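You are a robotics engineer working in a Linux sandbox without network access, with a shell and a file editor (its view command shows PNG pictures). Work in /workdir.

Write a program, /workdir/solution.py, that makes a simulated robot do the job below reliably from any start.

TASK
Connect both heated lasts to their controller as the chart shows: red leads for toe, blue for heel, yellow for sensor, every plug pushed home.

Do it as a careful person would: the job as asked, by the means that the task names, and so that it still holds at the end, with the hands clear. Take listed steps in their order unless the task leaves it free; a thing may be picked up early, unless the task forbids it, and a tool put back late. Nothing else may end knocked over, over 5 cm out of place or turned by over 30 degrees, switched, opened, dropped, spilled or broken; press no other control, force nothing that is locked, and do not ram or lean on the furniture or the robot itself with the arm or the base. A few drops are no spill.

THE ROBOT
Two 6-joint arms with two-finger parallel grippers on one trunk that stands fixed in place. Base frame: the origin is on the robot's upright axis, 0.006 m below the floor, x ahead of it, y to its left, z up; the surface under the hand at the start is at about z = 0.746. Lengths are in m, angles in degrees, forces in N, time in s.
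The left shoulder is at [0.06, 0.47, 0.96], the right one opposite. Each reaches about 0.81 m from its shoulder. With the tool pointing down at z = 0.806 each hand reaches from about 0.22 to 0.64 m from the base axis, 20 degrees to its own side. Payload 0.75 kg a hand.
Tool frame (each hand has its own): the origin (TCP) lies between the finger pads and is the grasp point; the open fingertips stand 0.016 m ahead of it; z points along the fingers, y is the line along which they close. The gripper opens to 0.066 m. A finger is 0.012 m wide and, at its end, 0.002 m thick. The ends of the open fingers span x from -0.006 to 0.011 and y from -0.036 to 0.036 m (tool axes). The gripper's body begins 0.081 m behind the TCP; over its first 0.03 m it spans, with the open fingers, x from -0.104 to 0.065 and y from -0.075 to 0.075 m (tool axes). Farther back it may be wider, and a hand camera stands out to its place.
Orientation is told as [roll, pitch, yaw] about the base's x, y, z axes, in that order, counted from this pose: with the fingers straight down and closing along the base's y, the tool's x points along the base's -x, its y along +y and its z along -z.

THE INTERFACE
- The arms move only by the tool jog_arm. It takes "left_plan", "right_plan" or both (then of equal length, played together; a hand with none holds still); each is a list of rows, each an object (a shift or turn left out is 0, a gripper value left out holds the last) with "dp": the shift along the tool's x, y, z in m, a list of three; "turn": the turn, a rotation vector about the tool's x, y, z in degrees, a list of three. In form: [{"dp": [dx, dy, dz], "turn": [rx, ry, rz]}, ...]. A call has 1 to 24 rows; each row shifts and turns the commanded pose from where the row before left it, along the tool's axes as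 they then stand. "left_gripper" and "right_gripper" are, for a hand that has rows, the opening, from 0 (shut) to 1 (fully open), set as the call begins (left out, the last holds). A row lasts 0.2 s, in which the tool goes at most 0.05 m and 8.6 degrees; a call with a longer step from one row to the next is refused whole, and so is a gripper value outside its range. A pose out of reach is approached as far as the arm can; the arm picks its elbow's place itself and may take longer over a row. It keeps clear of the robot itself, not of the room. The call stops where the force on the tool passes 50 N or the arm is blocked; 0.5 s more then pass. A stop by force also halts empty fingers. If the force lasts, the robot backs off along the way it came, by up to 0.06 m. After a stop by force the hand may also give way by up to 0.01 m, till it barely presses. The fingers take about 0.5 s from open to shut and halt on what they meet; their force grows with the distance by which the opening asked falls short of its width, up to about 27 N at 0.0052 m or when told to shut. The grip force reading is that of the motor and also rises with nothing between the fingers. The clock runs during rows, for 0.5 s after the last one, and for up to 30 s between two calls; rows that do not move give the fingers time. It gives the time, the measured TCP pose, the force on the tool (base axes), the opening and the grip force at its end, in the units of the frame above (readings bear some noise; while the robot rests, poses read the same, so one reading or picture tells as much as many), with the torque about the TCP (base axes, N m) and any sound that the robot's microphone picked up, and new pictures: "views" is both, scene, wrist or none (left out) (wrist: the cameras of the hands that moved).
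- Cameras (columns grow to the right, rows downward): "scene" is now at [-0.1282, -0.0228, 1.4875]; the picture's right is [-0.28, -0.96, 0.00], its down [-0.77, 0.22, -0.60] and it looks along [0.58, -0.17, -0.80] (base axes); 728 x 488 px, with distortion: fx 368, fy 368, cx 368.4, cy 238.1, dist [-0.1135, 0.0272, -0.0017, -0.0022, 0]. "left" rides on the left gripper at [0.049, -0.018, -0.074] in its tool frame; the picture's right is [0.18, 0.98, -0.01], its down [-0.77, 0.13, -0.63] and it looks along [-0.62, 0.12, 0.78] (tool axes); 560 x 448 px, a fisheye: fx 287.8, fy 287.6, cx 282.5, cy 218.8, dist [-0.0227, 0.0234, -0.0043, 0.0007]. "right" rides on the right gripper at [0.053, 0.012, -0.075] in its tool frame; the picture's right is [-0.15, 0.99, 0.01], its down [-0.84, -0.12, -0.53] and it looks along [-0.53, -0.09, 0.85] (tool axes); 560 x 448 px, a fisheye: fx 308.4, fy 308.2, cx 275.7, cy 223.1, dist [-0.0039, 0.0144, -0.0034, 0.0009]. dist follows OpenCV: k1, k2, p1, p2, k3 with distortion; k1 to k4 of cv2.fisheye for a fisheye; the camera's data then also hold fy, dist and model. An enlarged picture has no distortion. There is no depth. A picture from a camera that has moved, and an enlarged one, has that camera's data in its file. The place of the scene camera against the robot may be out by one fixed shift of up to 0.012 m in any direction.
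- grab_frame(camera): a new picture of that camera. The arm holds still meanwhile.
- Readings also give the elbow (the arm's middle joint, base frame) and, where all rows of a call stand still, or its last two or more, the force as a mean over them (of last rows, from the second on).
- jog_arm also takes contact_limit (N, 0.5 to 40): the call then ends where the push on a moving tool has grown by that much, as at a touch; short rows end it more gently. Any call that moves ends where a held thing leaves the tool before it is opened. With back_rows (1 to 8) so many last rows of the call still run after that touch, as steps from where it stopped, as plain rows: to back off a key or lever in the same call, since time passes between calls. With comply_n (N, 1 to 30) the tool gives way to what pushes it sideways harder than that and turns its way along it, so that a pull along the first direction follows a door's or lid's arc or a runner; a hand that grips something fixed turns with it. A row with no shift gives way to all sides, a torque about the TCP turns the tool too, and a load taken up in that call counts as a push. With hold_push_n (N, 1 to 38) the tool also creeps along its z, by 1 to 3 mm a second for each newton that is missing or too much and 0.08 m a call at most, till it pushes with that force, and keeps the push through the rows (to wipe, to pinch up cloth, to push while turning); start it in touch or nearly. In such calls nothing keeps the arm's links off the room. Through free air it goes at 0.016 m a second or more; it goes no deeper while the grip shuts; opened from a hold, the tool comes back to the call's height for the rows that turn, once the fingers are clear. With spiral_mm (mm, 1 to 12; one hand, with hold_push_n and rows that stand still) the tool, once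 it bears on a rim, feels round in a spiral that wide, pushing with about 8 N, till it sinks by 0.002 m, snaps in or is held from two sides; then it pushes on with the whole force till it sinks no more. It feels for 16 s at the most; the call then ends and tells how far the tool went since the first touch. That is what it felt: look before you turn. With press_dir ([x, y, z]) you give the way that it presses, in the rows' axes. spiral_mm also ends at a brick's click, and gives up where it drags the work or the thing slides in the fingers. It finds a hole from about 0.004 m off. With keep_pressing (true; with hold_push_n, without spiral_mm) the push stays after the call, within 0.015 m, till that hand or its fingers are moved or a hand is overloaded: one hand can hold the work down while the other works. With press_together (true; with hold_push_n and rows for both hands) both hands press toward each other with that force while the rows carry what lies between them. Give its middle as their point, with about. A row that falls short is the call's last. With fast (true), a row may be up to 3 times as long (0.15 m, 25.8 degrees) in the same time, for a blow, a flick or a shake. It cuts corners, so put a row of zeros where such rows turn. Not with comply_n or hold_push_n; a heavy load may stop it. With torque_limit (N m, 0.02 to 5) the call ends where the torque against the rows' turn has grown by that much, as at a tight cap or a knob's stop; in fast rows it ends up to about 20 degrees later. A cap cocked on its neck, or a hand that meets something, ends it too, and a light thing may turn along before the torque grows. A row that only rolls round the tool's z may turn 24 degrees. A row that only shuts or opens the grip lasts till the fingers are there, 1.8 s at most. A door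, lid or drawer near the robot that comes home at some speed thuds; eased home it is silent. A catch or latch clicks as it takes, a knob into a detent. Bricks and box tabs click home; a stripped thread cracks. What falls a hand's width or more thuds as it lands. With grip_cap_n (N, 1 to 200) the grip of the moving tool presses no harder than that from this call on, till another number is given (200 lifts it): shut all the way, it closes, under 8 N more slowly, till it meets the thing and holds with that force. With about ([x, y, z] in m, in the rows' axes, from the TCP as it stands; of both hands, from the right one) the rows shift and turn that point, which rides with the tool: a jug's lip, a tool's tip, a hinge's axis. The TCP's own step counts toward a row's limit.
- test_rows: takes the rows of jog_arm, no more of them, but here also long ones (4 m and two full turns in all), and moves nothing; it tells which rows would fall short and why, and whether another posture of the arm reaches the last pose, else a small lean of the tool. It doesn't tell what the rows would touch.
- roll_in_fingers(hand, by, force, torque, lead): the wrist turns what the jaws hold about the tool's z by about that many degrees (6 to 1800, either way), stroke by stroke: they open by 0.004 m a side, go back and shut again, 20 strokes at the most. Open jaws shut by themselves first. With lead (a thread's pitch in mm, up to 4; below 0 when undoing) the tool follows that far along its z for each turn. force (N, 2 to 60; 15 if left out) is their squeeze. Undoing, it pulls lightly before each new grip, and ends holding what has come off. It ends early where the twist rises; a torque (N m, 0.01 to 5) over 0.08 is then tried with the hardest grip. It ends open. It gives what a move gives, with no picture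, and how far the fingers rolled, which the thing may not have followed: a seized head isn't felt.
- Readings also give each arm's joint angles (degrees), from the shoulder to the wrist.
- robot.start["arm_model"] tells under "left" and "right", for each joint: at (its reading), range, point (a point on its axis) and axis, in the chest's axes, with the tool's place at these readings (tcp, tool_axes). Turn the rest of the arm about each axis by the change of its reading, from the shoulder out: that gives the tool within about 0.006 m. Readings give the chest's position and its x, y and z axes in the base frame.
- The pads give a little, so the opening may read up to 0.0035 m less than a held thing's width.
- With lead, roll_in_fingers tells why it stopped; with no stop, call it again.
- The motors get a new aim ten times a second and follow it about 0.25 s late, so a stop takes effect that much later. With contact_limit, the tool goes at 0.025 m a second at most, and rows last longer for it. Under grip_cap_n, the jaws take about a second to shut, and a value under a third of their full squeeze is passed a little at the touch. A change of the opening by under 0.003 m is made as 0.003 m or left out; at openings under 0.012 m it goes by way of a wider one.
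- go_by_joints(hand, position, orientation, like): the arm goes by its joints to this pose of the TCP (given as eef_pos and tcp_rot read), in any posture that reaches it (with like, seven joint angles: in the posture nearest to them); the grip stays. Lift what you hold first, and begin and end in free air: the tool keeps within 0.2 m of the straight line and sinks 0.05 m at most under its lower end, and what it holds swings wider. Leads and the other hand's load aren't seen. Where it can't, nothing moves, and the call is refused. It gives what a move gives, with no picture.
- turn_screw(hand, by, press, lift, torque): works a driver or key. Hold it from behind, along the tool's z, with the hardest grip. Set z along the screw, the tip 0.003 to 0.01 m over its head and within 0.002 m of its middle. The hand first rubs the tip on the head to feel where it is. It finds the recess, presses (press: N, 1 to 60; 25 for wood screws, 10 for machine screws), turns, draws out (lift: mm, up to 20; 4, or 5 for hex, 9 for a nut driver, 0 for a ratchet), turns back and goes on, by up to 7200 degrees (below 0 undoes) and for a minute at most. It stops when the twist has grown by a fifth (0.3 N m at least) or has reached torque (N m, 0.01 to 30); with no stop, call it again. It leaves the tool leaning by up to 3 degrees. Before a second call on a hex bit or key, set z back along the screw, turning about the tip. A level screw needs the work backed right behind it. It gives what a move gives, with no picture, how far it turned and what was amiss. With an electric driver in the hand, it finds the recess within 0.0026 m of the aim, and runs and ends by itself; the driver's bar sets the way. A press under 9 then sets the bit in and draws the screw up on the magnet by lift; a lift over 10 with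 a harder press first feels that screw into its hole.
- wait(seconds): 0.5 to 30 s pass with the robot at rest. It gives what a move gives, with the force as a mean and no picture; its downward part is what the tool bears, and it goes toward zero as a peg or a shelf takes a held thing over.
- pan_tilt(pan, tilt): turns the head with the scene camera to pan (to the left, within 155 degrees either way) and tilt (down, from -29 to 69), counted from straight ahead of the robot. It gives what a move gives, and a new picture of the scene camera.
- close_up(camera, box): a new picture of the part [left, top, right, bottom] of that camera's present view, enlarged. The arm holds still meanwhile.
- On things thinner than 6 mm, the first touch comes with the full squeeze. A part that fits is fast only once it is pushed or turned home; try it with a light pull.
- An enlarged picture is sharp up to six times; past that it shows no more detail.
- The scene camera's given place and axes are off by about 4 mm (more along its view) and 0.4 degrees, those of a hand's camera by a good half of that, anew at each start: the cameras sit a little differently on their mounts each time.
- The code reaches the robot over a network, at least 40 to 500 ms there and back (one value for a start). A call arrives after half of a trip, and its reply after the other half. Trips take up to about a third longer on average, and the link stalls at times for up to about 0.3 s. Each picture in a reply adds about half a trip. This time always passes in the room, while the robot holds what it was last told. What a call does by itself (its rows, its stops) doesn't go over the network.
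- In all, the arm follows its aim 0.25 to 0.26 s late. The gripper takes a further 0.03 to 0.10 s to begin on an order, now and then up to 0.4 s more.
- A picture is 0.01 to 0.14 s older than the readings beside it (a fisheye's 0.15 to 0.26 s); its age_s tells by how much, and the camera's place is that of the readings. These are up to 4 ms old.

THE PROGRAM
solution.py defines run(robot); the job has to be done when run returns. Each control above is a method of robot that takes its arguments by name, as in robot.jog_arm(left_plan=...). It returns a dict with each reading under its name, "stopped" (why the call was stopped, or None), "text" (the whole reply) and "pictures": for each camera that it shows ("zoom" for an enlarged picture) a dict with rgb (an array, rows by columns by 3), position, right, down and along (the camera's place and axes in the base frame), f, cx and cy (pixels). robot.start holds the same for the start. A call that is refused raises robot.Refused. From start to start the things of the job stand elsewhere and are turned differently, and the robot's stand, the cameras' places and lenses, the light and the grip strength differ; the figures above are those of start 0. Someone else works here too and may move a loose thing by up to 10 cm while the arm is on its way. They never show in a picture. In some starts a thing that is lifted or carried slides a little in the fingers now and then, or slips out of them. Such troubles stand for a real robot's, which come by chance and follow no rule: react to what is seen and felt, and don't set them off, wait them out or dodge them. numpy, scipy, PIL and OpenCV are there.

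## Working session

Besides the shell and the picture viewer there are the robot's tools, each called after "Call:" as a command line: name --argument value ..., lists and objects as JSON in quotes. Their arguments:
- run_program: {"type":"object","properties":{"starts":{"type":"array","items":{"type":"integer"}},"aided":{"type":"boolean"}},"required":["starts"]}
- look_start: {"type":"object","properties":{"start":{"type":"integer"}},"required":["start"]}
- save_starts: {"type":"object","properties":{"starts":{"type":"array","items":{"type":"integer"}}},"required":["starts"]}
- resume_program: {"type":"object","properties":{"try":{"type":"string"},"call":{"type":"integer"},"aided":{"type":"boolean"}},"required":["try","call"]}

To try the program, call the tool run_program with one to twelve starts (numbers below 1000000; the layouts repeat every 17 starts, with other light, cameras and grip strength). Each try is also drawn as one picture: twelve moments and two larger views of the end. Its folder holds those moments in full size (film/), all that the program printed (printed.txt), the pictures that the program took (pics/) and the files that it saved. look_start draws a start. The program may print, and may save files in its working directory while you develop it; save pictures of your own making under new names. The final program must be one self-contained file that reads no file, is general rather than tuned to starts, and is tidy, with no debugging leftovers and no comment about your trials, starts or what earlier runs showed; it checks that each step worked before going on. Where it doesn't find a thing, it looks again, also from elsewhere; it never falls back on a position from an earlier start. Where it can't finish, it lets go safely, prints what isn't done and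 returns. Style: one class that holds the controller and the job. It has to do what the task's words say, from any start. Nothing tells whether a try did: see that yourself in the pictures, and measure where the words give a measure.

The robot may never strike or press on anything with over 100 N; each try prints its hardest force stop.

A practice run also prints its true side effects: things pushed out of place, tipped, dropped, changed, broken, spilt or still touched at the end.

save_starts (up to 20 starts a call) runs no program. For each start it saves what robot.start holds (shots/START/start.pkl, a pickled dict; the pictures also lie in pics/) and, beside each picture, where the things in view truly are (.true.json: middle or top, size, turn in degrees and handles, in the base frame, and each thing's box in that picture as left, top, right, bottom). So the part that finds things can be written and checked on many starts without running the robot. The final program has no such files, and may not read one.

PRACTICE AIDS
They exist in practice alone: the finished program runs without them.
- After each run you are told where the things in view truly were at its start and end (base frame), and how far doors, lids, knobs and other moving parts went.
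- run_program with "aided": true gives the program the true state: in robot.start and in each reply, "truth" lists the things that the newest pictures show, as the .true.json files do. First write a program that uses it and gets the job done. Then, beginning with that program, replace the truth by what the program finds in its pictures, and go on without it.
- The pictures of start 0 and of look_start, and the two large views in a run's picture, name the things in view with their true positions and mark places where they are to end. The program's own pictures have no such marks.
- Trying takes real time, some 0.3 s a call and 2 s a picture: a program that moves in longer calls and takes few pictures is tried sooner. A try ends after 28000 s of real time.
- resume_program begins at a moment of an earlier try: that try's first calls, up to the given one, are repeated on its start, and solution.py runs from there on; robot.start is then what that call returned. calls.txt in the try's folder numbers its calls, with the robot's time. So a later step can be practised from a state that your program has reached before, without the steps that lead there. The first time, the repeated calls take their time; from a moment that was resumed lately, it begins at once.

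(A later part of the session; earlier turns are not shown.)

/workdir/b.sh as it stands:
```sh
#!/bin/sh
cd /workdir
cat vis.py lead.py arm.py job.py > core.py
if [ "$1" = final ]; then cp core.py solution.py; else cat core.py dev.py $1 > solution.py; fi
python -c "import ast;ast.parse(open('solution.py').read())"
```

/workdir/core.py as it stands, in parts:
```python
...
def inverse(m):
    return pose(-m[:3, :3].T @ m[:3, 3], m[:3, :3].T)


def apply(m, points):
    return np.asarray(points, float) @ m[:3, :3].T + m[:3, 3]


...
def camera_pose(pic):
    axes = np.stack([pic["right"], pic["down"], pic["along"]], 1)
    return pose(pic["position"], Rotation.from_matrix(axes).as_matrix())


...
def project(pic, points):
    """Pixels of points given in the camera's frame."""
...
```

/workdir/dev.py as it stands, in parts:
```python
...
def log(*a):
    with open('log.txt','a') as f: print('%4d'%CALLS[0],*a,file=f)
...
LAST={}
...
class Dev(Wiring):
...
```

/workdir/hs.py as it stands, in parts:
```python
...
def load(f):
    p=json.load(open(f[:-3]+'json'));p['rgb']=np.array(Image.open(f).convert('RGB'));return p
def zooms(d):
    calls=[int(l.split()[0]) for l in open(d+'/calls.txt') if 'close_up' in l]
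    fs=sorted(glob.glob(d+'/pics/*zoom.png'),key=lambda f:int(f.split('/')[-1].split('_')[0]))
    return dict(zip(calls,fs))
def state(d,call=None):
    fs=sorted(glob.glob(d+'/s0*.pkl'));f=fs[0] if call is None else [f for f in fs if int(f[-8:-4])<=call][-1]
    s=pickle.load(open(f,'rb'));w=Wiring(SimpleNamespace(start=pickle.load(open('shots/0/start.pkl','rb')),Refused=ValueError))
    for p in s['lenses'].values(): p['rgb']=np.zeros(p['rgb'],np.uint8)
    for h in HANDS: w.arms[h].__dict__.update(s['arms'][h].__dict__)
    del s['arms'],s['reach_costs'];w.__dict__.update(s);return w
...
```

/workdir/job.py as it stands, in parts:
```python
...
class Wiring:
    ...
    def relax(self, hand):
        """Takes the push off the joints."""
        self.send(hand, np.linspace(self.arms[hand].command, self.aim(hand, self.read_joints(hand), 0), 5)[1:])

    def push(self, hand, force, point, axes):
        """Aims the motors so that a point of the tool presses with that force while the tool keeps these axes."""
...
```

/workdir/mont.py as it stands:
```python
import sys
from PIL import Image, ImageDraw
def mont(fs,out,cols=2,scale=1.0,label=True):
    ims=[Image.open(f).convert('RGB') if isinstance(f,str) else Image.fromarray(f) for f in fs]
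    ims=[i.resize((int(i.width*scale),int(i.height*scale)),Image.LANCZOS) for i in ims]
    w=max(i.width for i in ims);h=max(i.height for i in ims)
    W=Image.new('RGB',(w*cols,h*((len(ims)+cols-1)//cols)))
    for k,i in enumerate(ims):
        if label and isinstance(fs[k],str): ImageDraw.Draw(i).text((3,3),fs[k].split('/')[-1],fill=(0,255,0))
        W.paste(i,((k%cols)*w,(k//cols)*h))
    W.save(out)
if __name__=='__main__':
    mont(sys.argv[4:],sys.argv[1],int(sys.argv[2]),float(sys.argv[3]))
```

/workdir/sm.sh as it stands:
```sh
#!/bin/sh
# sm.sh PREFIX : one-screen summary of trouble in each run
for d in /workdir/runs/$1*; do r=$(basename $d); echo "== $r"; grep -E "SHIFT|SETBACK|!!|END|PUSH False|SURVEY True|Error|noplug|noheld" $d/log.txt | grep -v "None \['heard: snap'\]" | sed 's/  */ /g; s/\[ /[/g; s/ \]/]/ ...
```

Call:
run_program --starts '[324,325,326,327,328,329,330,333,335,336,337,338]'

```text
start 324: the program ran to its end; ended at 983 s after 511 calls; force stops 0; side effects: none; picture: runs/047_start324/film.png
truly, at the start (base frame, m): red lead middle [0.289, 0.091, 0.749]; red plug middle [0.342, 0.239, 0.751], turned -115.0 degrees; red plug middle [0.334, -0.067, 0.751], turned -105.0 degrees; blue lead middle [0.296, 0.101, 0.748]; blue plug middle [0.22, 0.257, 0.751], turned -64.0 degrees; blue plug middle [0.356, -0.062, 0.751], turned -117.0 degrees; yellow lead middle [0.458, 0.197, 0.748]; yellow plug middle [0.411, 0.366, 0.751], turned -95.0 degrees; yellow plug middle [0.483, 0.029, 0.751], turned -83.0 degrees; red lead middle [0.447, -0.225, 0.748]; red plug middle [0.456, -0.052, 0.751], turned -75.0 degrees; red plug middle [0.441, -0.399, 0.751], turned -119.0 degrees; blue lead middle [0.512,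 -0.315, 0.748]; blue plug middle [0.495, -0.143, 0.751], turned -63.0 degrees; blue plug middle [0.562, -0.481, 0.751], turned -102.0 degrees; yellow lead middle [0.372, -0.341, 0.748]
truly, at the end (base frame, m): red lead middle [0.411, 0.152, 0.766]; red plug middle [0.469, 0.263, 0.786], turned 52.0 degrees; red plug middle [0.507, 0.07, 0.786], turned 172.0 degrees; blue lead middle [0.42, 0.107, 0.768]; blue plug middle [0.478, 0.219, 0.786], turned 73.0 degrees; blue plug middle [0.517, 0.026, 0.786], turned -85.0 degrees; yellow lead middle [0.434, 0.056, 0.769]; yellow plug middle [0.528, -0.018, 0.786], turned -79.0 degrees; yellow plug middle [0.488, 0.176, 0.786], turned -101.0 degrees; red lead middle [0.475, -0.174, 0.771]; red plug middle [0.534, -0.062, 0.786], turned 78.0 degrees; red plug middle [0.572, -0.256, 0.786], turned -131.0 degrees; blue lead middle [0.485, -0.218, 0.77]; blue plug middle [0.543, -0.106, 0.786], turned -79.0 degrees; blue plug middle [0.581, -0.3, 0.786], turned -80.0 degrees; yellow lead middle [0.492, -0.26, 0.772]
All twelve plugs are home.

start 325: the program ran to its end; ended at 770 s after 396 calls; force stops 0; side effects: none; picture: runs/047_start325/film.png
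truly, at the start (base frame, m): red lead middle [0.384, 0.127, 0.753]; red plug middle [0.408, 0.295, 0.756], turned -78.0 degrees; red plug middle [0.299, -0.023, 0.756], turned -128.0 degrees; blue lead middle [0.356, 0.104, 0.752]; blue plug middle [0.367, 0.277, 0.756], turned -46.0 degrees; blue plug middle [0.335, -0.067, 0.756], turned -153.0 degrees; yellow lead middle [0.49, 0.02, 0.752]; yellow plug middle [0.476, 0.197, 0.756], turned -30.0 degrees; yellow plug middle [0.506, -0.156, 0.756], turned -178.0 degrees; red lead middle [0.382, -0.238, 0.752]; red plug middle [0.393, -0.066, 0.756], turned -69.0 degrees; red plug middle [0.323, -0.399, 0.756], turned 179.0 degrees; blue lead middle [0.384, -0.366, 0.752]; blue plug middle [0.441, -0.2, 0.756], turned -93.0 degrees; blue plug middle [0.329, -0.532, 0.756], turned -125.0 degrees; yellow lead middle [0.265, -0.323, 0.752]
truly, at the end (base frame, m): red lead middle [0.487, 0.079, 0.776]; red plug middle [0.586, 0.159, 0.792], turned -47.0 degrees; red plug middle [0.547, -0.03, 0.792], turned 77.0 degrees; blue lead middle [0.477, 0.037, 0.778]; blue plug middle [0.577, 0.113, 0.792], turned -64.0 degrees; blue plug middle [0.536, -0.075, 0.792], turned 80.0 degrees; yellow lead middle [0.468, -0.01, 0.774]; yellow plug middle [0.57, 0.067, 0.792], turned -71.0 degrees; yellow plug middle [0.53, -0.122, 0.792], turned -143.0 degrees; red lead middle [0.418, -0.245, 0.777]; red plug middle [0.518, -0.167, 0.792], turned -27.0 degrees; red plug middle [0.478, -0.356, 0.792], turned 109.0 degrees; blue lead middle [0.408, -0.29, 0.775]; blue plug middle [0.508, -0.213, 0.792], turned -5.0 degrees; blue plug middle [0.467, -0.401, 0.792], turned 164.0 degrees; yellow lead middle [0.399, -0.334,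 0.779]
All twelve plugs are home.

start 326: the program ran to its end; ended at 864 s after 423 calls; force stops 0; side effects: none; picture: runs/047_start326/film.png
truly, at the start (base frame, m): red lead middle [0.357, 0.1, 0.749]; red plug middle [0.404, 0.254, 0.752], turned -177.0 degrees; red plug middle [0.333, -0.066, 0.752], turned 5.0 degrees; blue lead middle [0.215, 0.142, 0.748]; blue plug middle [0.207, 0.312, 0.752], turned -92.0 degrees; blue plug middle [0.258, -0.024, 0.752], turned -116.0 degrees; yellow lead middle [0.379, 0.17, 0.749]; yellow plug middle [0.299, 0.323, 0.752], turned -156.0 degrees; yellow plug middle [0.394, 0.001, 0.752], turned -29.0 degrees; red lead middle [0.479, -0.358, 0.748]; red plug middle [0.479, -0.187, 0.752], turned -103.0 degrees; red plug middle [0.532, -0.517, 0.752], turned -96.0 degrees; blue lead middle [0.403, -0.253, 0.748]; blue plug middle [0.433, -0.095, 0.752], turned -85.0 degrees; blue plug middle [0.467, -0.406, 0.752], turned -83.0 degrees; yellow lead middle [0.383, -0.348, 0.748]
truly, at the end (base frame, m): red lead middle [0.359, 0.145, 0.771]; red plug middle [0.42, 0.254, 0.787], turned 62.0 degrees; red plug middle [0.449, 0.06, 0.787], turned -139.0 degrees; blue lead middle [0.361, 0.102, 0.775]; blue plug middle [0.427, 0.209, 0.787], turned 129.0 degrees; blue plug middle [0.456, 0.015, 0.787], turned 106.0 degrees; yellow lead middle [0.371, 0.062, 0.769]; yellow plug middle [0.436, 0.165, 0.787], turned 18.0 degrees; yellow plug middle [0.464, -0.029, 0.787], turned -97.0 degrees; red lead middle [0.405, -0.178, 0.771]; red plug middle [0.469, -0.074, 0.787], turned 50.0 degrees; red plug middle [0.497, -0.269, 0.787], turned 104.0 degrees; blue lead middle [0.413, -0.223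, 0.766]; blue plug middle [0.476, -0.119, 0.787], turned -67.0 degrees; blue plug middle [0.504, -0.314, 0.787], turned -83.0 degrees; yellow lead middle [0.421, -0.267, 0.768]
All twelve plugs are home.

start 327: the program ran to its end; ended at 909 s after 410 calls; force stops 0; side effects: none; picture: runs/047_start327/film.png
truly, at the start (base frame, m): red lead middle [0.36, 0.077, 0.734]; red plug middle [0.458, 0.202, 0.738], turned -101.0 degrees; red plug middle [0.375, -0.082, 0.738], turned -131.0 degrees; blue lead middle [0.48, 0.102, 0.734]; blue plug middle [0.546, 0.263, 0.738], turned -121.0 degrees; blue plug middle [0.437, -0.067, 0.738], turned -108.0 degrees; yellow lead middle [0.58, 0.012, 0.734]; yellow plug middle [0.576, 0.174, 0.738], turned -89.0 degrees; yellow plug middle [0.516, -0.152, 0.738], turned -57.0 degrees; red lead middle [0.406, -0.396, 0.734]; red plug middle [0.519, -0.302, 0.738], turned -134.0 degrees; red plug middle [0.401, -0.557, 0.738], turned -105.0 degrees; blue lead middle [0.356, -0.357, 0.736]; blue plug middle [0.486, -0.253, 0.738], turned -171.0 degrees; blue plug middle [0.297, -0.512, 0.738], turned 144.0 degrees; yellow lead middle [0.353, -0.409, 0.734]
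truly, at the end (base frame, m): red lead middle [0.527, 0.034, 0.763]; red plug middle [0.627, 0.111, 0.775], turned -13.0 degrees; red plug middle [0.591, -0.075, 0.776], turned -103.0 degrees; blue lead middle [0.518, -0.014, 0.761]; blue plug middle [0.617, 0.064, 0.775], turned -30.0 degrees; blue plug middle [0.581, -0.122, 0.775], turned -177.0 degrees; yellow lead middle [0.509, -0.062, 0.759]; yellow plug middle [0.61, 0.017, 0.776], turned 79.0 degrees; yellow plug middle [0.575, -0.17, 0.776], turned -164.0 degrees; red lead middle [0.465, -0.294, 0.759]; red plug middle [0.563, -0.217, 0.776], turned 15.0 degrees; red plug middle [0.527, -0.403, 0.776], turned 135.0 degrees; blue lead middle [0.456, -0.342, 0.758]; blue plug middle [0.554, -0.264, 0.776], turned 31.0 degrees; blue plug middle [0.518, -0.45, 0.776], turned 130.0 degrees; yellow lead middle [0.447, -0.385, 0.761]
All twelve plugs are home.

start 328: the program ran to its end; ended at 1315 s after 577 calls; force stops 0; side effects: none; picture: runs/047_start328/film.png
truly, at the start (base frame, m): red lead middle [0.438, 0.082, 0.741]; red plug middle [0.465, 0.251, 0.742], turned -162.0 degrees; red plug middle [0.443, -0.09, 0.742], turned -2.0 degrees; blue lead middle [0.4, 0.212, 0.74]; blue plug middle [0.261, 0.298, 0.742], turned -89.0 degrees; blue plug middle [0.482, 0.064, 0.742], turned -73.0 degrees; yellow lead middle [0.508, 0.082, 0.738]; yellow plug middle [0.493, 0.257, 0.742], turned -4.0 degrees; yellow plug middle [0.524, -0.083, 0.742], turned -143.0 degrees; red lead middle [0.537, -0.294, 0.738]; red plug middle [0.514, -0.122, 0.742], turned -63.0 degrees; red plug middle [0.571, -0.465, 0.742], turned 145.0 degrees; blue lead middle [0.403, -0.23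, 0.738]; blue plug middle [0.342, -0.07, 0.742], turned -11.0 degrees; blue plug middle [0.496, -0.368, 0.742], turned -40.0 degrees; yellow lead middle [0.508, -0.309, 0.74]
truly, at the end (base frame, m): red lead middle [0.434, 0.118, 0.757]; red plug middle [0.494, 0.225, 0.777], turned 23.0 degrees; red plug middle [0.528, 0.033, 0.778], turned 15.0 degrees; blue lead middle [0.501, 0.113, 0.782]; blue plug middle [0.502, 0.181, 0.778], turned 118.0 degrees; blue plug middle [0.534, -0.011, 0.777], turned 100.0 degrees; yellow lead middle [0.449, 0.032, 0.758]; yellow plug middle [0.51, 0.137, 0.777], turned 89.0 degrees; yellow plug middle [0.544, -0.056, 0.777], turned -117.0 degrees; red lead middle [0.495, -0.213, 0.76]; red plug middle [0.55, -0.102, 0.777], turned -80.0 degrees; red plug middle [0.58, -0.294, 0.778], turned -82.0 degrees; blue lead middle [0.495, -0.253, 0.758]; blue plug middle [0.556, -0.147, 0.777], turned 6.0 degrees; blue plug middle [0.588, -0.34, 0.777], turned -81.0 degrees; yellow lead middle [0.502, -0.297, 0.761]
All twelve plugs are home.

start 329: the program ran to its end; ended at 810 s after 415 calls; force stops 0; side effects: none; picture: runs/047_start329/film.png
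truly, at the start (base frame, m): red lead middle [0.425, 0.154, 0.743]; red plug middle [0.376, 0.314, 0.744], turned -119.0 degrees; red plug middle [0.377, 0.018, 0.745], turned -145.0 degrees; blue lead middle [0.427, 0.153, 0.741]; blue plug middle [0.463, 0.321, 0.744], turned -76.0 degrees; blue plug middle [0.4, -0.019, 0.745], turned -113.0 degrees; yellow lead middle [0.483, 0.095, 0.741]; yellow plug middle [0.463, 0.268, 0.744], turned 127.0 degrees; yellow plug middle [0.471, -0.078, 0.744], turned -131.0 degrees; red lead middle [0.359, -0.234, 0.741]; red plug middle [0.414, -0.074, 0.744], turned -86.0 degrees; red plug middle [0.381, -0.397, 0.744], turned -101.0 degrees; blue lead middle [0.445, -0.33, 0.741]; blue plug middle [0.438, -0.16, 0.745], turned -60.0 degrees; blue plug middle [0.421, -0.502, 0.744], turned -172.0 degrees; yellow lead middle [0.327, -0.359, 0.741]
truly, at the end (base frame, m): red lead middle [0.456, 0.128, 0.774]; red plug middle [0.553, 0.21, 0.781], turned -100.0 degrees; red plug middle [0.518, 0.019, 0.781], turned -101.0 degrees; blue lead middle [0.449, 0.082, 0.765]; blue plug middle [0.545, 0.165, 0.78], turned -22.0 degrees; blue plug middle [0.51, -0.027, 0.781], turned 79.0 degrees; yellow lead middle [0.44, 0.035, 0.763]; yellow plug middle [0.539, 0.119, 0.78], turned -58.0 degrees; yellow plug middle [0.504, -0.072, 0.78], turned 81.0 degrees; red lead middle [0.396, -0.199, 0.762]; red plug middle [0.493, -0.117, 0.78], turned 15.0 degrees; red plug middle [0.457, -0.308, 0.78], turned 163.0 degrees; blue lead middle [0.392, -0.252, 0.76]; blue plug middle [0.485, -0.163, 0.78], turned -100.0 degrees; blue plug middle [0.448, -0.353, 0.781], turned 15.0 degrees; yellow lead middle [0.378, -0.289, 0.769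]
All twelve plugs are home.

start 330: the program ran to its end; ended at 1149 s after 530 calls; force stops 0; side effects: none; picture: runs/047_start330/film.png
truly, at the start (base frame, m): red lead middle [0.231, 0.24, 0.742]; red plug middle [0.248, 0.409, 0.746], turned -93.0 degrees; red plug middle [0.19, 0.072, 0.746], turned -146.0 degrees; blue lead middle [0.415, 0.371, 0.743]; blue plug middle [0.404, 0.529, 0.746], turned -8.0 degrees; blue plug middle [0.384, 0.204, 0.746], turned -109.0 degrees; yellow lead middle [0.397, 0.233, 0.742]; yellow plug middle [0.356, 0.403, 0.746], turned -32.0 degrees; yellow plug middle [0.397, 0.058, 0.746], turned -113.0 degrees; red lead middle [0.37, -0.072, 0.743]; red plug middle [0.331, 0.095, 0.746], turned -128.0 degrees; red plug middle [0.412, -0.233, 0.746], turned -98.0 degrees; blue lead middle [0.308, -0.072, 0.742]; blue plug middle [0.265, 0.097, 0.746], turned -58.0 degrees; blue plug middle [0.354, -0.24, 0.746], turned -93.0 degrees; yellow lead middle [0.295, -0.187, 0.742]
truly, at the end (base frame, m): red lead middle [0.358, 0.285, 0.764]; red plug middle [0.43, 0.384, 0.78], turned 7.0 degrees; red plug middle [0.44, 0.186, 0.781], turned -117.0 degrees; blue lead middle [0.363, 0.234, 0.763]; blue plug middle [0.432, 0.34, 0.781], turned 38.0 degrees; blue plug middle [0.442, 0.142, 0.781], turned -97.0 degrees; yellow lead middle [0.37, 0.205, 0.757]; yellow plug middle [0.436, 0.296, 0.781], turned 113.0 degrees; yellow plug middle [0.446, 0.098, 0.781], turned -111.0 degrees; red lead middle [0.369, -0.051, 0.765]; red plug middle [0.445, 0.053, 0.78], turned -16.0 degrees; red plug middle [0.453, -0.144, 0.781], turned 113.0 degrees; blue lead middle [0.372, -0.094, 0.764];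 blue plug middle [0.447, 0.009, 0.78], turned 33.0 degrees; blue plug middle [0.455, -0.189, 0.781], turned 175.0 degrees; yellow lead middle [0.373, -0.138, 0.768]
All twelve plugs are home.

start 333: the program ran to its end; ended at 764 s after 408 calls; force stops 0; side effects: none; picture: runs/047_start333/film.png
truly, at the start (base frame, m): red lead middle [0.309, 0.189, 0.748]; red plug middle [0.248, 0.352, 0.752], turned -50.0 degrees; red plug middle [0.388, 0.033, 0.752], turned -80.0 degrees; blue lead middle [0.323, 0.291, 0.748]; blue plug middle [0.325, 0.463, 0.752], turned -92.0 degrees; blue plug middle [0.367, 0.127, 0.752], turned -85.0 degrees; yellow lead middle [0.424, 0.297, 0.748]; yellow plug middle [0.403, 0.464, 0.752], turned 62.0 degrees; yellow plug middle [0.496, 0.143, 0.752], turned -87.0 degrees; red lead middle [0.495, -0.216, 0.75]; red plug middle [0.521, -0.045, 0.752], turned 51.0 degrees; red plug middle [0.515, -0.388, 0.752], turned -75.0 degrees; blue lead middle [0.494, -0.208, 0.749]; blue plug middle [0.471, -0.043, 0.752], turned -69.0 degrees; blue plug middle [0.557, -0.35, 0.752], turned -44.0 degrees; yellow lead middle [0.31, -0.239, 0.748]
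truly, at the end (base frame, m): red lead middle [0.413, 0.232, 0.776]; red plug middle [0.484, 0.337, 0.789], turned 94.0 degrees; red plug middle [0.507, 0.147, 0.789], turned 147.0 degrees; blue lead middle [0.419, 0.186, 0.774]; blue plug middle [0.49, 0.289, 0.789], turned 46.0 degrees; blue plug middle [0.513, 0.1, 0.789], turned 100.0 degrees; yellow lead middle [0.427, 0.144, 0.773]; yellow plug middle [0.497, 0.242, 0.789], turned 61.0 degrees; yellow plug middle [0.52, 0.053, 0.789], turned 137.0 degrees; red lead middle [0.462, -0.102, 0.774]; red plug middle [0.523, 0.005, 0.789], turned -83.0 degrees; red plug middle [0.547, -0.184, 0.789], turned -143.0 degrees; blue lead middle [0.465, -0.147, 0.769]; blue plug middle [0.53, -0.042, 0.789], turned 37.0 degrees; blue plug middle [0.553, -0.232, 0.789], turned 120.0 degrees; yellow lead middle [0.466, -0.198, 0.775]
All twelve plugs are home.

start 335: the program ran to its end; ended at 882 s after 453 calls; force stops 1, the hardest at 50 N; side effects: none; picture: runs/047_start335/film.png
truly, at the start (base frame, m): red lead middle [0.303, 0.15, 0.73]; red plug middle [0.387, 0.292, 0.738], turned -134.0 degrees; red plug middle [0.29, -0.013, 0.738], turned 69.0 degrees; blue lead middle [0.5, 0.13, 0.736]; blue plug middle [0.601, 0.27, 0.738], turned -172.0 degrees; blue plug middle [0.421, -0.023, 0.738], turned 69.0 degrees; yellow lead middle [0.517, 0.182, 0.734]; yellow plug middle [0.557, 0.353, 0.738], turned -146.0 degrees; yellow plug middle [0.498, 0.011, 0.738], turned -103.0 degrees; red lead middle [0.363, -0.292, 0.734]; red plug middle [0.422, -0.129, 0.738], turned -90.0 degrees; red plug middle [0.298, -0.451, 0.738], turned -129.0 degrees; blue lead middle [0.333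, -0.216, 0.734]; blue plug middle [0.401, -0.056, 0.738], turned -115.0 degrees; blue plug middle [0.282, -0.383, 0.738], turned -138.0 degrees; yellow lead middle [0.439, -0.339, 0.734]
truly, at the end (base frame, m): red lead middle [0.502, 0.138, 0.759]; red plug middle [0.602, 0.206, 0.773], turned -11.0 degrees; red plug middle [0.554, 0.018, 0.774], turned 158.0 degrees; blue lead middle [0.488, 0.083, 0.757]; blue plug middle [0.59, 0.162, 0.774], turned -47.0 degrees; blue plug middle [0.543, -0.026, 0.774], turned -105.0 degrees; yellow lead middle [0.478, 0.041, 0.755]; yellow plug middle [0.581, 0.116, 0.774], turned -35.0 degrees; yellow plug middle [0.533, -0.072, 0.774], turned 80.0 degrees; red lead middle [0.416, -0.192, 0.761]; red plug middle [0.52, -0.116, 0.774], turned -72.0 degrees; red plug middle [0.47, -0.304, 0.774], turned 105.0 degrees; blue lead middle [0.404, -0.233, 0.763]; blue plug middle [0.508, -0.161, 0.774], turned 167.0 degrees; blue plug middle [0.459, -0.348, 0.774], turned 141.0 degrees; yellow lead middle [0.393, -0.281, 0.759]
All twelve plugs are home.

start 336: the program ran to its end; ended at 835 s after 401 calls; force stops 0; side effects: none; picture: runs/047_start336/film.png
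truly, at the start (base frame, m): red lead middle [0.366, 0.243, 0.752]; red plug middle [0.339, 0.389, 0.756], turned -47.0 degrees; red plug middle [0.283, 0.101, 0.756], turned -124.0 degrees; blue lead middle [0.502, 0.342, 0.752]; blue plug middle [0.516, 0.51, 0.756], turned -110.0 degrees; blue plug middle [0.521, 0.173, 0.756], turned -144.0 degrees; yellow lead middle [0.421, 0.252, 0.752]; yellow plug middle [0.444, 0.427, 0.756], turned -158.0 degrees; yellow plug middle [0.421, 0.077, 0.756], turned -95.0 degrees; red lead middle [0.387, -0.132, 0.752]; red plug middle [0.455, 0.027, 0.756], turned -106.0 degrees; red plug middle [0.33, -0.297, 0.756], turned -113.0 degrees; blue lead middle [0.401, -0.271, 0.752]; blue plug middle [0.442, -0.104, 0.756], turned -70.0 degrees; blue plug middle [0.407, -0.443, 0.756], turned -117.0 degrees; yellow lead middle [0.316, -0.174, 0.752]
truly, at the end (base frame, m): red lead middle [0.459, 0.234, 0.779]; red plug middle [0.547, 0.33, 0.793], turned -94.0 degrees; red plug middle [0.529, 0.139, 0.793], turned 99.0 degrees; blue lead middle [0.454, 0.196, 0.774]; blue plug middle [0.542, 0.284, 0.793], turned -9.0 degrees; blue plug middle [0.525, 0.092, 0.793], turned 107.0 degrees; yellow lead middle [0.448, 0.144, 0.776]; yellow plug middle [0.54, 0.236, 0.793], turned 26.0 degrees; yellow plug middle [0.523, 0.045, 0.793], turned 143.0 degrees; red lead middle [0.426, -0.088, 0.778]; red plug middle [0.516, -0.002, 0.793], turned 81.0 degrees; red plug middle [0.498, -0.193, 0.793], turned 154.0 degrees; blue lead middle [0.422, -0.137, 0.776]; blue plug middle [0.512, -0.048, 0.793], turned -40.0 degrees; blue plug middle [0.494, -0.239, 0.793], turned 118.0 degrees; yellow lead middle [0.416, -0.184, 0.781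]
All twelve plugs are home.

start 337: the program ran to its end; ended at 849 s after 427 calls; force stops 0; side effects: none; picture: runs/047_start337/film.png
truly, at the start (base frame, m): red lead middle [0.354, 0.196, 0.737]; red plug middle [0.405, 0.363, 0.741], turned -95.0 degrees; red plug middle [0.312, 0.027, 0.741], turned -124.0 degrees; blue lead middle [0.479, 0.158, 0.739]; blue plug middle [0.521, 0.319, 0.742], turned -123.0 degrees; blue plug middle [0.513, -0.007, 0.741], turned -87.0 degrees; yellow lead middle [0.469, 0.297, 0.737]; yellow plug middle [0.428, 0.467, 0.741], turned -40.0 degrees; yellow plug middle [0.513, 0.13, 0.741], turned -130.0 degrees; red lead middle [0.352, -0.192, 0.741]; red plug middle [0.302, -0.031, 0.741], turned -73.0 degrees; red plug middle [0.318, -0.352, 0.741], turned -126.0 degrees; blue lead middle [0.488, -0.249, 0.737]; blue plug middle [0.452, -0.082, 0.741], turned -51.0 degrees; blue plug middle [0.484, -0.423, 0.741], turned -110.0 degrees; yellow lead middle [0.362, -0.243, 0.737]
truly, at the end (base frame, m): red lead middle [0.458, 0.212, 0.764]; red plug middle [0.538, 0.311, 0.776], turned 21.0 degrees; red plug middle [0.541, 0.116, 0.776], turned 161.0 degrees; blue lead middle [0.459, 0.166, 0.76]; blue plug middle [0.538, 0.265, 0.776], turned 16.0 degrees; blue plug middle [0.541, 0.07, 0.776], turned -178.0 degrees; yellow lead middle [0.459, 0.122, 0.762]; yellow plug middle [0.541, 0.22, 0.776], turned -15.0 degrees; yellow plug middle [0.544, 0.025, 0.776], turned 142.0 degrees; red lead middle [0.462, -0.12, 0.765]; red plug middle [0.543, -0.021, 0.777], turned -153.0 degrees; red plug middle [0.545, -0.217, 0.777], turned 121.0 degrees; blue lead middle [0.464, -0.164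, 0.761]; blue plug middle [0.543, -0.066, 0.776], turned 62.0 degrees; blue plug middle [0.545, -0.262, 0.776], turned 126.0 degrees; yellow lead middle [0.465, -0.208, 0.762]
All twelve plugs are home.

start 338: the program ran to its end; ended at 975 s after 505 calls; force stops 1, the hardest at 50 N; side effects: none; picture: runs/047_start338/film.png
truly, at the start (base frame, m): red lead middle [0.218, 0.027, 0.751]; red plug middle [0.22, 0.174, 0.757], turned 46.0 degrees; red plug middle [0.321, -0.09, 0.757], turned -43.0 degrees; blue lead middle [0.454, 0.164, 0.753]; blue plug middle [0.36, 0.298, 0.757], turned -46.0 degrees; blue plug middle [0.467, -0.003, 0.757], turned -98.0 degrees; yellow lead middle [0.412, -0.009, 0.753]; yellow plug middle [0.408, 0.167, 0.757], turned -33.0 degrees; yellow plug middle [0.477, -0.158, 0.757], turned -78.0 degrees; red lead middle [0.413, -0.302, 0.753]; red plug middle [0.358, -0.138, 0.757], turned -83.0 degrees; red plug middle [0.473, -0.46, 0.757], turned -65.0 degrees; blue lead middle [0.529, -0.354, 0.753]; blue plug middle [0.448, -0.207, 0.757], turned -46.0 degrees; blue plug middle [0.565, -0.525, 0.757], turned -94.0 degrees; yellow lead middle [0.357, -0.379, 0.753]
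truly, at the end (base frame, m): red lead middle [0.393, 0.082, 0.781]; red plug middle [0.45, 0.194, 0.794], turned 73.0 degrees; red plug middle [0.497, 0.009, 0.794], turned -138.0 degrees; blue lead middle [0.451, 0.044, 0.769]; blue plug middle [0.462, 0.147, 0.794], turned 105.0 degrees; blue plug middle [0.511, -0.037, 0.794], turned -80.0 degrees; yellow lead middle [0.418, -0.01, 0.779]; yellow plug middle [0.477, 0.101, 0.794], turned 90.0 degrees; yellow plug middle [0.525, -0.083, 0.794], turned -166.0 degrees; red lead middle [0.479, -0.242, 0.776]; red plug middle [0.534, -0.13, 0.794], turned 5.0 degrees; red plug middle [0.583, -0.314, 0.794], turned -75.0 degrees; blue lead middle [0.493, -0.289, 0.773]; blue plug middle [0.547, -0.176, 0.794], turned 28.0 degrees; blue plug middle [0.595, -0.36, 0.794], turned 108.0 degrees; yellow lead middle [0.503, -0.335, 0.778]
All twelve plugs are home.
```

```bash
cd /workdir && cp core.py v/core_v28.py && ./sm.sh 047 90 | grep -v "SHIFT-shift" | grep -v "SURVEY True" | grep -v "SHIFT-drag"; python - <<'EOF'
from hs import *
from mont import mont
ims=[]
for d in ('runs/047_start328','runs/047_start338'):
    Z=zooms(d);w=state(d,99999);k=sorted(Z)[-2];p=load(Z[k])
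    c=project(p,apply(inverse(camera_pose(p))@w.panel,[-.03,.12,0])).astype(int)
    ims.append(np.array(Image.fromarray(p['rgb']).crop((c[0]-230,c[1]-110,c[0]+230,c[1]+130))))
mont(ims,'v/m.png',1,1.8)
EOF
```

```text
== 047_start324
 40 STEP left yellow 2 cost 4.1 at [-52 418.8 -32] [92.6] grasp [-30 0 180] z11 SHIFT-shif
 166 STEP left yellow 5 cost 3.8 at [-43.8 69.6 -32] [-85.9] grasp [-15 22 0] z16 SHIFT-sh
 294 STEP left yellow 2 cost 4.6 at [-35.9 363.5 -32] [115.3] grasp [-42 0 180] z10 SHIFT-
 300 SETBACK the fingers did not close on the plug's sides
 307 STEP left yellow 2 cost 4.6 at [-35.9 363.5 -32] [115.3] grasp [-42 0 180] z10 SHIFT-
 313 SETBACK the fingers did not close on the plug's sides
 376 STEP left yellow 2 cost 4.0 at [-59.6 350.2 -32] [144.8] grasp [15 -12 -0] z14 SHIFT-
 423 STEP left yellow 5 cost 5.9 at [-18.5 140.6 -32] [-106.6] grasp [0 32 -0] z16 SHIFT-s
 429 SETBACK the fingers did not close on the plug's sides
 436 STEP left yellow 5 cost 6.4 at [-15.1 139.1 -32] [-103.2] grasp [0 32 -0] z16 SHIFT-s
 442 SETBACK the fingers did not close on the plug's sides
 449 STEP left yellow 5 cost 11.7 at [-14.6 219.2 0] [0] grasp [-40 0 -0] z11 SHIFT-lift [
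 459 !! jog_arm None ['heard: pop']
 511 END 12 missing [] steps 20 t=1600
== 047_start325
 66 STEP right yellow 5 cost 4.3 at [-29.5 -14 -33.5] [-71.5] grasp [-30 22 -0] z15 SHIFT-
 396 END 12 missing [] steps 13 t=1198
== 047_start326
 66 STEP right red 6 cost 5.3 at [-17.1 -130.8 -32.3] [-31.8] grasp [-42 0 -0] z10 SHIFT-s
 253 STEP left yellow 5 cost 7.1 at [-89.5 71.9 -32.3] [-65.6] grasp [-15 0 -0] z9 SHIFT-d
 423 END 12 missing [] steps 14 t=1321
== 047_start327
 92 STEP right yellow 5 cost 3.7 at [-76 32.4 -34.3] [-105.5] grasp [-15 -12 180] z13 SHIF
 193 STEP right yellow 2 cost 5.6 at [-118.2 207 -34.3] [74.7] grasp [-30 0 -0] z9 SHIFT-d
 410 END 12 missing [] steps 14 t=1288
== 047_start328
 40 STEP right yellow 5 cost 4.9 at [-37.4 0.6 -32.5] [-60.2] grasp [-30 22 -0] z15 SHIFT-
 58 STEP right red 6 cost 3.9 at [-53.8 -36.1 -32.5] [92.3] grasp [-15 -22 -0] z15 SHIFT-s
 76 STEP left red 0 cost 3.3 at [-42.7 339 -32.5] [72.6] grasp [-30 -12 -0] z14 SHIFT-shif
 93 STEP left yellow 2 cost 5.0 at [-86.9 174.4 -32.5] [53.8] grasp [-15 0 -0] z9 SHIFT-dr
 110 STEP right yellow 11 cost 5.3 at [-100.7 -239.5 -32.5] [-67] grasp [-15 0 -0] z9 SHIF
 419 STEP right yellow 8 cost 4.6 at [-140.6 -196.1 -32.5] [72.6] grasp [-15 0 -0] z9 SHIF
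 435 STEP right yellow 8 cost 3.8 at [-106.9 -193.5 -32.5] [46.6] grasp [15 0 180] z11 SHI
 509 STEP right yellow 5 cost 10.3 at [-14.8 22.7 0] [0] grasp [-35 0 -0] z11 SHIFT-lift [
 519 !! jog_arm None ['heard: pop']
 577 END 12 missing [] steps 21 t=2250
== 047_start329
 41 STEP right blue 7 cost 3.3 at [-63.3 -74.3 -33] [103.7] grasp [15 -12 -0] z14 SHIFT-sh
 84 STEP right yellow 5 cost 4.9 at [-45.2 12.6 -33] [-85.6] grasp [0 -22 180] z14 SHIFT-s
 415 END 12 missing [] steps 14 t=1266
== 047_start330
 42 STEP left blue 4 cost 2.7 at [-68.2 129.7 -31.8] [-107.6] grasp [15 12 0] z14 SHIFT-sh
 59 STEP left blue 1 cost 3.9 at [-35.2 447 -31.8] [70.1] grasp [-30 0 180] z11 SHIFT-shif
 77 STEP right red 9 cost 3.3 at [-60.5 -305.7 -31.8] [-101] grasp [0 12 -0] z13 SHIFT-shi
 154 STEP left yellow 5 cost 3.9 at [-63.2 -13.6 -31.8] [-94.6] grasp [-15 -12 180] z14 SH
 171 STEP left yellow 2 cost 3.4 at [-64.3 342.5 -31.8] [122.9] grasp [-30 0 180] z11 SHIF
 440 STEP left red 0 cost 3.2 at [-195.6 340.4 -31.8] [68] grasp [-15 12 -0] z14 SHIFT-shi
 485 STEP left red 3 cost 4.2 at [-208.3 138 -31.8] [-136.8] grasp [-15 0 -0] z9 SHIFT-dra
 530 END 12 missing [] steps 20 t=1739
== 047_start333
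 121 STEP right red 6 cost 5.3 at [-25 -71.4 -34.1] [65.7] grasp [-15 -32 -0] z16 SHIFT-sh
 408 END 12 missing [] steps 14 t=1199
== 047_start335
 37 STEP right yellow 8 cost 2.9 at [-68.2 -98.9 -33.1] [118.6] grasp [15 -12 -0] z14 SHIF
 115 STEP left blue 1 cost 4.2 at [-31.4 370.6 -33.1] [67.2] grasp [-30 -22 0] z15 SHIFT-s
 132 STEP left yellow 5 cost 3.8 at [-67.8 95.3 -33.1] [-95.4] grasp [-15 22 0] z15 SHIFT-
 188 noheld []
 188 SETBACK the plug is not in the fingers
 273 !! jog_arm stopped in row 4 (left hand): the force on the tool passed its limit at 50
 453 END 12 missing [] steps 16 t=1354
== 047_start336
 238 STEP left yellow 5 cost 5.6 at [-150.1 -21.6 -33.7] [-80.2] grasp [-30 -32 -0] z16 SH
 401 END 12 missing [] steps 13 t=1203
== 047_start337
 63 STEP left blue 4 cost 2.6 at [-59.6 9.6 -32.6] [-52.2] grasp [-15 12 -0] z14 SHIFT-shi
 137 STEP left yellow 5 cost 3.6 at [-44.3 129.7 -32.6] [-83.9] grasp [-15 22 0] z15 SHIFT
 210 STEP left yellow 5 cost 2.4 at [-98.8 -8.6 -32.6] [-61.6] grasp [-15 0 -0] z11 SHIFT-
 427 END 12 missing [] steps 15 t=1259
== 047_start338
 41 STEP right blue 4 cost 4.4 at [-49.9 116.3 -34.3] [-122.1] grasp [-30 -12 180] z13 SHI
 170 STEP left blue 1 cost 4.0 at [-51.3 394.6 -34.3] [85.5] grasp [0 -12 -0] z12 SHIFT-sh
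 236 STEP left blue 1 cost 3.6 at [-82 240.3 -34.3] [115.2] grasp [-15 0 180] z11 SHIFT-sh
 254 STEP left blue 1 cost 3.4 at [-120.4 274 -34.3] [116.1] grasp [-15 0 180] z11 SHIFT-s
 441 STEP left red 0 cost 3.3 at [-238.5 343.7 -34.3] [108.7] grasp [0 22 -0] z14 SHIFT-sh
 449 !! jog_arm stopped in row 1 (left hand): the force on the tool passed its limit at 50
 449 SETBACK stopped in row 1 (left hand): the force on the tool passed its limit at 50 N 
 457 STEP left red 0 cost 3.3 at [-236.7 342.2 -34.3] [109.2] grasp [0 22 -0] z14 SHIFT-sh
 505 END 12 missing [] steps 19 t=1490
```

View /workdir/v/m.png

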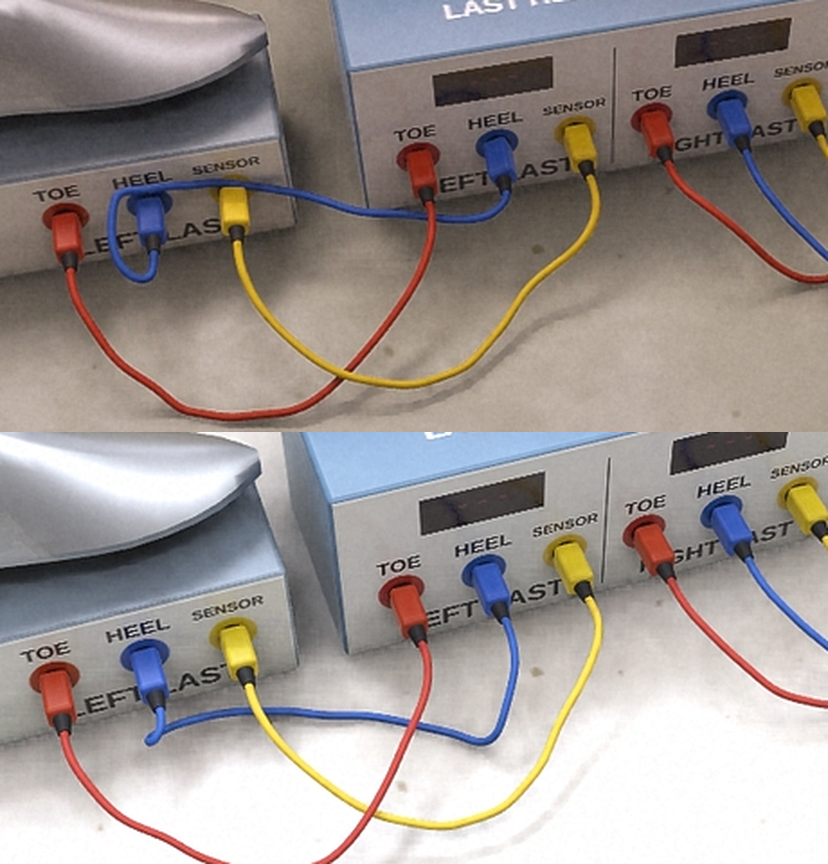

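```bash
cd /workdir && awk '/ STEP /{p=($3=="right"&&$5==10)} p' runs/047_start329/log.txt | grep -E "STEP|snap|PUSH| f " | cut -c1-170; echo; awk '/ STEP /{p=($5==2)} p' runs/047_start328/log.txt | grep -E "STEP|snap|PUSH| f " | cut -c1-170; echo; awk '/ STEP /{p=($5==3)} p' runs/047_start338/log.txt | grep -E "STEP|snap|PUSH| f " | cut -c1-170; echo; awk '$1>=176 && $1<=196' runs/047_start335/log.txt | cut -c1-150; ls runs/047_start329 | grep -v -E '^(d|s)0'
```

```text
 127 STEP right blue 10 cost 2.8 at [ -32.8 -336.2  -33. ] [  0.    0.  -61.4] grasp [-40.  10.   0.] z12 
 145    f 6 [-16.  -4.   4.] [0.1 0.2 0.1] rot [-0.1 -0.   0. ] off [ 3.9 -0.4  0.7]
 146    f 11 [-20.  -4.   5.] [0.1 0.6 0.2] rot [-0.6 -0.4  0.3] off [ 5.4 -0.7  0.9]
 147    f 15 [-19.   1.  -1.] [0.1 0.7 0.1] rot [-0.9 -0.8  0.2] off [ 7.5 -0.8  2.3]
 148    !! jog_arm None ['heard: snap']
 148    f 19 [-25.   0. -10.] [0.3 0.7 0.2] rot [-0.9 -0.9 -0. ] off [ 8.6 -1.4  2.8]
 149   PUSH True [ 1.5 -0.   0.7] 6:[ 3.9 -0.4  0.7] 11:[ 5.4 -0.7  0.9] 15:[ 7.5 -0.8  2.3] 19:[ 8.6 -1.4  2.8] end [ 8.3 -0.4  2.9]

  93 STEP left yellow 2 cost 5.0 at [-86.9 174.4 -32.5] [ 0.   0.  53.8] grasp [-15.   0.  -0.] z9 SHIFT-drag [-160.   134.4  -32.5] [ 0.   0.  50.4]
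 543 STEP left yellow 2 cost 2.7 at [-195.8  287.9  -32.5] [  0.    0.  111.8] grasp [-40.  10.   0.] z12 
 563    f 6 [-12.   7.   3.] [0.  0.2 0.2] rot [ 0.2 -0.  -0.2] off [4.8 0.5 0.2]
 564    f 11 [-16.   7.   3.] [0.1 0.2 0.2] rot [ 0.3 -0.2 -0.2] off [7.3 0.9 0.3]
 565    f 15 [-22.  10.   3.] [-0.   0.3 -0.1] rot [ 0.4 -0.2 -0.2] off [9.2 1.  0.2]
 566    f 19 [-27.   9.   3.] [-0.   0.4  0.1] rot [ 0.3 -0.2 -0. ] off [9.9 1.3 0.2]
 567    f 23 [-27.   6.   3.] [0.1 0.3 0.3] rot [ 0.3 -0.2 -0.1] off [10.2  1.3  0.2]
 568    f 21 [-30.  11.   4.] [ 0.   0.2 -0.2] rot [ 0.1  0.  -0.5] off [11.4  1.5 -0. ]
 569    !! jog_arm None ['heard: snap']
 569    f 21 [-15. -11.  -5.] [0.  0.2 0.5] rot [ 0.6 -0.1  0.6] off [12.5  1.   0.1]
 570   PUSH True [2.2 0.3 0.1] 6:[4.8 0.5 0.2] 11:[7.3 0.9 0.3] 15:[9.2 1.  0.2] 19:[9.9 1.3 0.2] 23:[10.2  1.3  0.2] 21:[11.4  1.5 -0. ] 21:[12.5  1.   0.1] end [11.9  0

 414 STEP right red 3 cost 0.1 at [-212.1   67.   -34.3] [  0.    0.  -62.8] grasp [-35.   0.  -0.] z11 
 431    f 6 [-22. -10.   8.] [-0.2  0.3 -0.2] rot [-0.   0.3 -0.1] off [3.3 0.2 0.8]
 432    !! jog_arm None ['heard: snap']
 432    f 11 [-29. -14.   5.] [-0.3  0.3 -0.2] rot [0.2 0.1 0.2] off [6.7 0.4 1. ]
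 433   PUSH True [1.8 0.4 1. ] 6:[3.3 0.2 0.8] 11:[6.7 0.4 1. ] end [6.6 0.4 1. ]

 178 SURVEY False home [2, 8, 11]  ['roo', 'roo', 'boo', 'boo', 'y##', 'y#o'] t=522
 178 STEP left yellow 5 cost 5.8 at [-106.5   14.6  -33.1] [  0.    0.  -69.8] grasp [-35.   0.  -0.] z15 
 180    mv [-0.6 -0.4  0.7] [-10.   9.   4.]
 181   plug [0.86] [-1.5 -1.2 -0.4] [-2.9  3.4 -1.7]
 182    mv [-1.1 -0.9  1.2] [-8.  7.  4.]
 183   plug [0.87] [-0.4  0.2 -0.1] [ 0.8 -0.5  0.1]
 184    mv [-0.7 -1.3  0.3] [-10.   9.   4.]
 185   grip 0.014 31.0
 186    mv [-1.4 -0.1 -3.1] [ 12. -10.  -6.]
 187   held [0.68, 0.68, 0.68, 0.33, 0.48, 0.34] [4.3 0.7 0.9] [-0.  -0.2  1.8] c1 0.0146 30.9
 188    mv [ 1.2 -0.1  0.3] [-7. 11.  5.]
 188   noheld []
 188   SETBACK the plug is not in the fingers
 189    mv [-0.2  0.8 -0.5] [-5. 11.  4.]
 190    mv [ 3.6 -4.9 13.6] [-5.  9. 10.]
 192    mv [-0.   0.7 -2.8] [  6. -11.  -5.]
 194    mv [ 0.1  0.8 -0.6] [-5. -3. -5.]
calls.txt
film
film.png
log.txt
pics
printed.txt
solution.py
```

```bash
cd /workdir && cat > res.py <<'EOF'

RESUME=('047_start338',411);STEPS=[1]
_ph=Dev.push_home
def ph(s,st,axes,futile):
    r=_ph(s,st,axes,futile);h=st.hand
    for f in (11,15,19):
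        s.push(h,f*s.panel[:3,0],s.arms[h].held[:3,3],axes)
    s.relax(h);log('after',LAST['off']()*1e3);return r
Dev.push_home=ph
EOF
./b.sh res.py
```

```text
(no output)
```

Call:
resume_program --try "047_start338" --call 411

```text
start 338: the program ran to its end; ended at 868 s after 37 calls; force stops 1, the hardest at 50 N; side effects: none; picture: runs/048_start338/film.png
truly, at the start (base frame, m): red lead middle [0.218, 0.027, 0.751]; red plug middle [0.22, 0.174, 0.757], turned 46.0 degrees; red plug middle [0.321, -0.09, 0.757], turned -43.0 degrees; blue lead middle [0.454, 0.164, 0.753]; blue plug middle [0.36, 0.298, 0.757], turned -46.0 degrees; blue plug middle [0.467, -0.003, 0.757], turned -98.0 degrees; yellow lead middle [0.412, -0.009, 0.753]; yellow plug middle [0.408, 0.167, 0.757], turned -33.0 degrees; yellow plug middle [0.477, -0.158, 0.757], turned -78.0 degrees; red lead middle [0.413, -0.302, 0.753]; red plug middle [0.358, -0.138, 0.757], turned -83.0 degrees; red plug middle [0.473, -0.46, 0.757], turned -65.0 degrees; blue lead middle [0.529, -0.354, 0.753]; blue plug middle [0.448, -0.207, 0.757], turned -46.0 degrees; blue plug middle [0.565, -0.525, 0.757], turned -94.0 degrees; yellow lead middle [0.357, -0.379, 0.753]
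truly, at the end (base frame, m): red lead middle [0.279, 0.027, 0.753]; red plug middle [0.23, 0.168, 0.757], turned -60.0 degrees; red plug middle [0.42, -0.015, 0.757], turned 4.0 degrees; blue lead middle [0.451, 0.044, 0.769]; blue plug middle [0.462, 0.147, 0.794], turned 105.0 degrees; blue plug middle [0.511, -0.037, 0.794], turned -80.0 degrees; yellow lead middle [0.421, -0.009, 0.773]; yellow plug middle [0.477, 0.101, 0.794], turned 97.0 degrees; yellow plug middle [0.525, -0.083, 0.794], turned -162.0 degrees; red lead middle [0.479, -0.242, 0.776]; red plug middle [0.534, -0.13, 0.794], turned 5.0 degrees; red plug middle [0.583, -0.314, 0.794], turned -75.0 degrees; blue lead middle [0.493, -0.289, 0.773]; blue plug middle [0.547, -0.176, 0.794], turned 28.0 degrees; blue plug middle [0.595, -0.36, 0.794], turned 108.0 degrees; yellow lead middle [0.503, -0.335, 0.778]
CRASH
```

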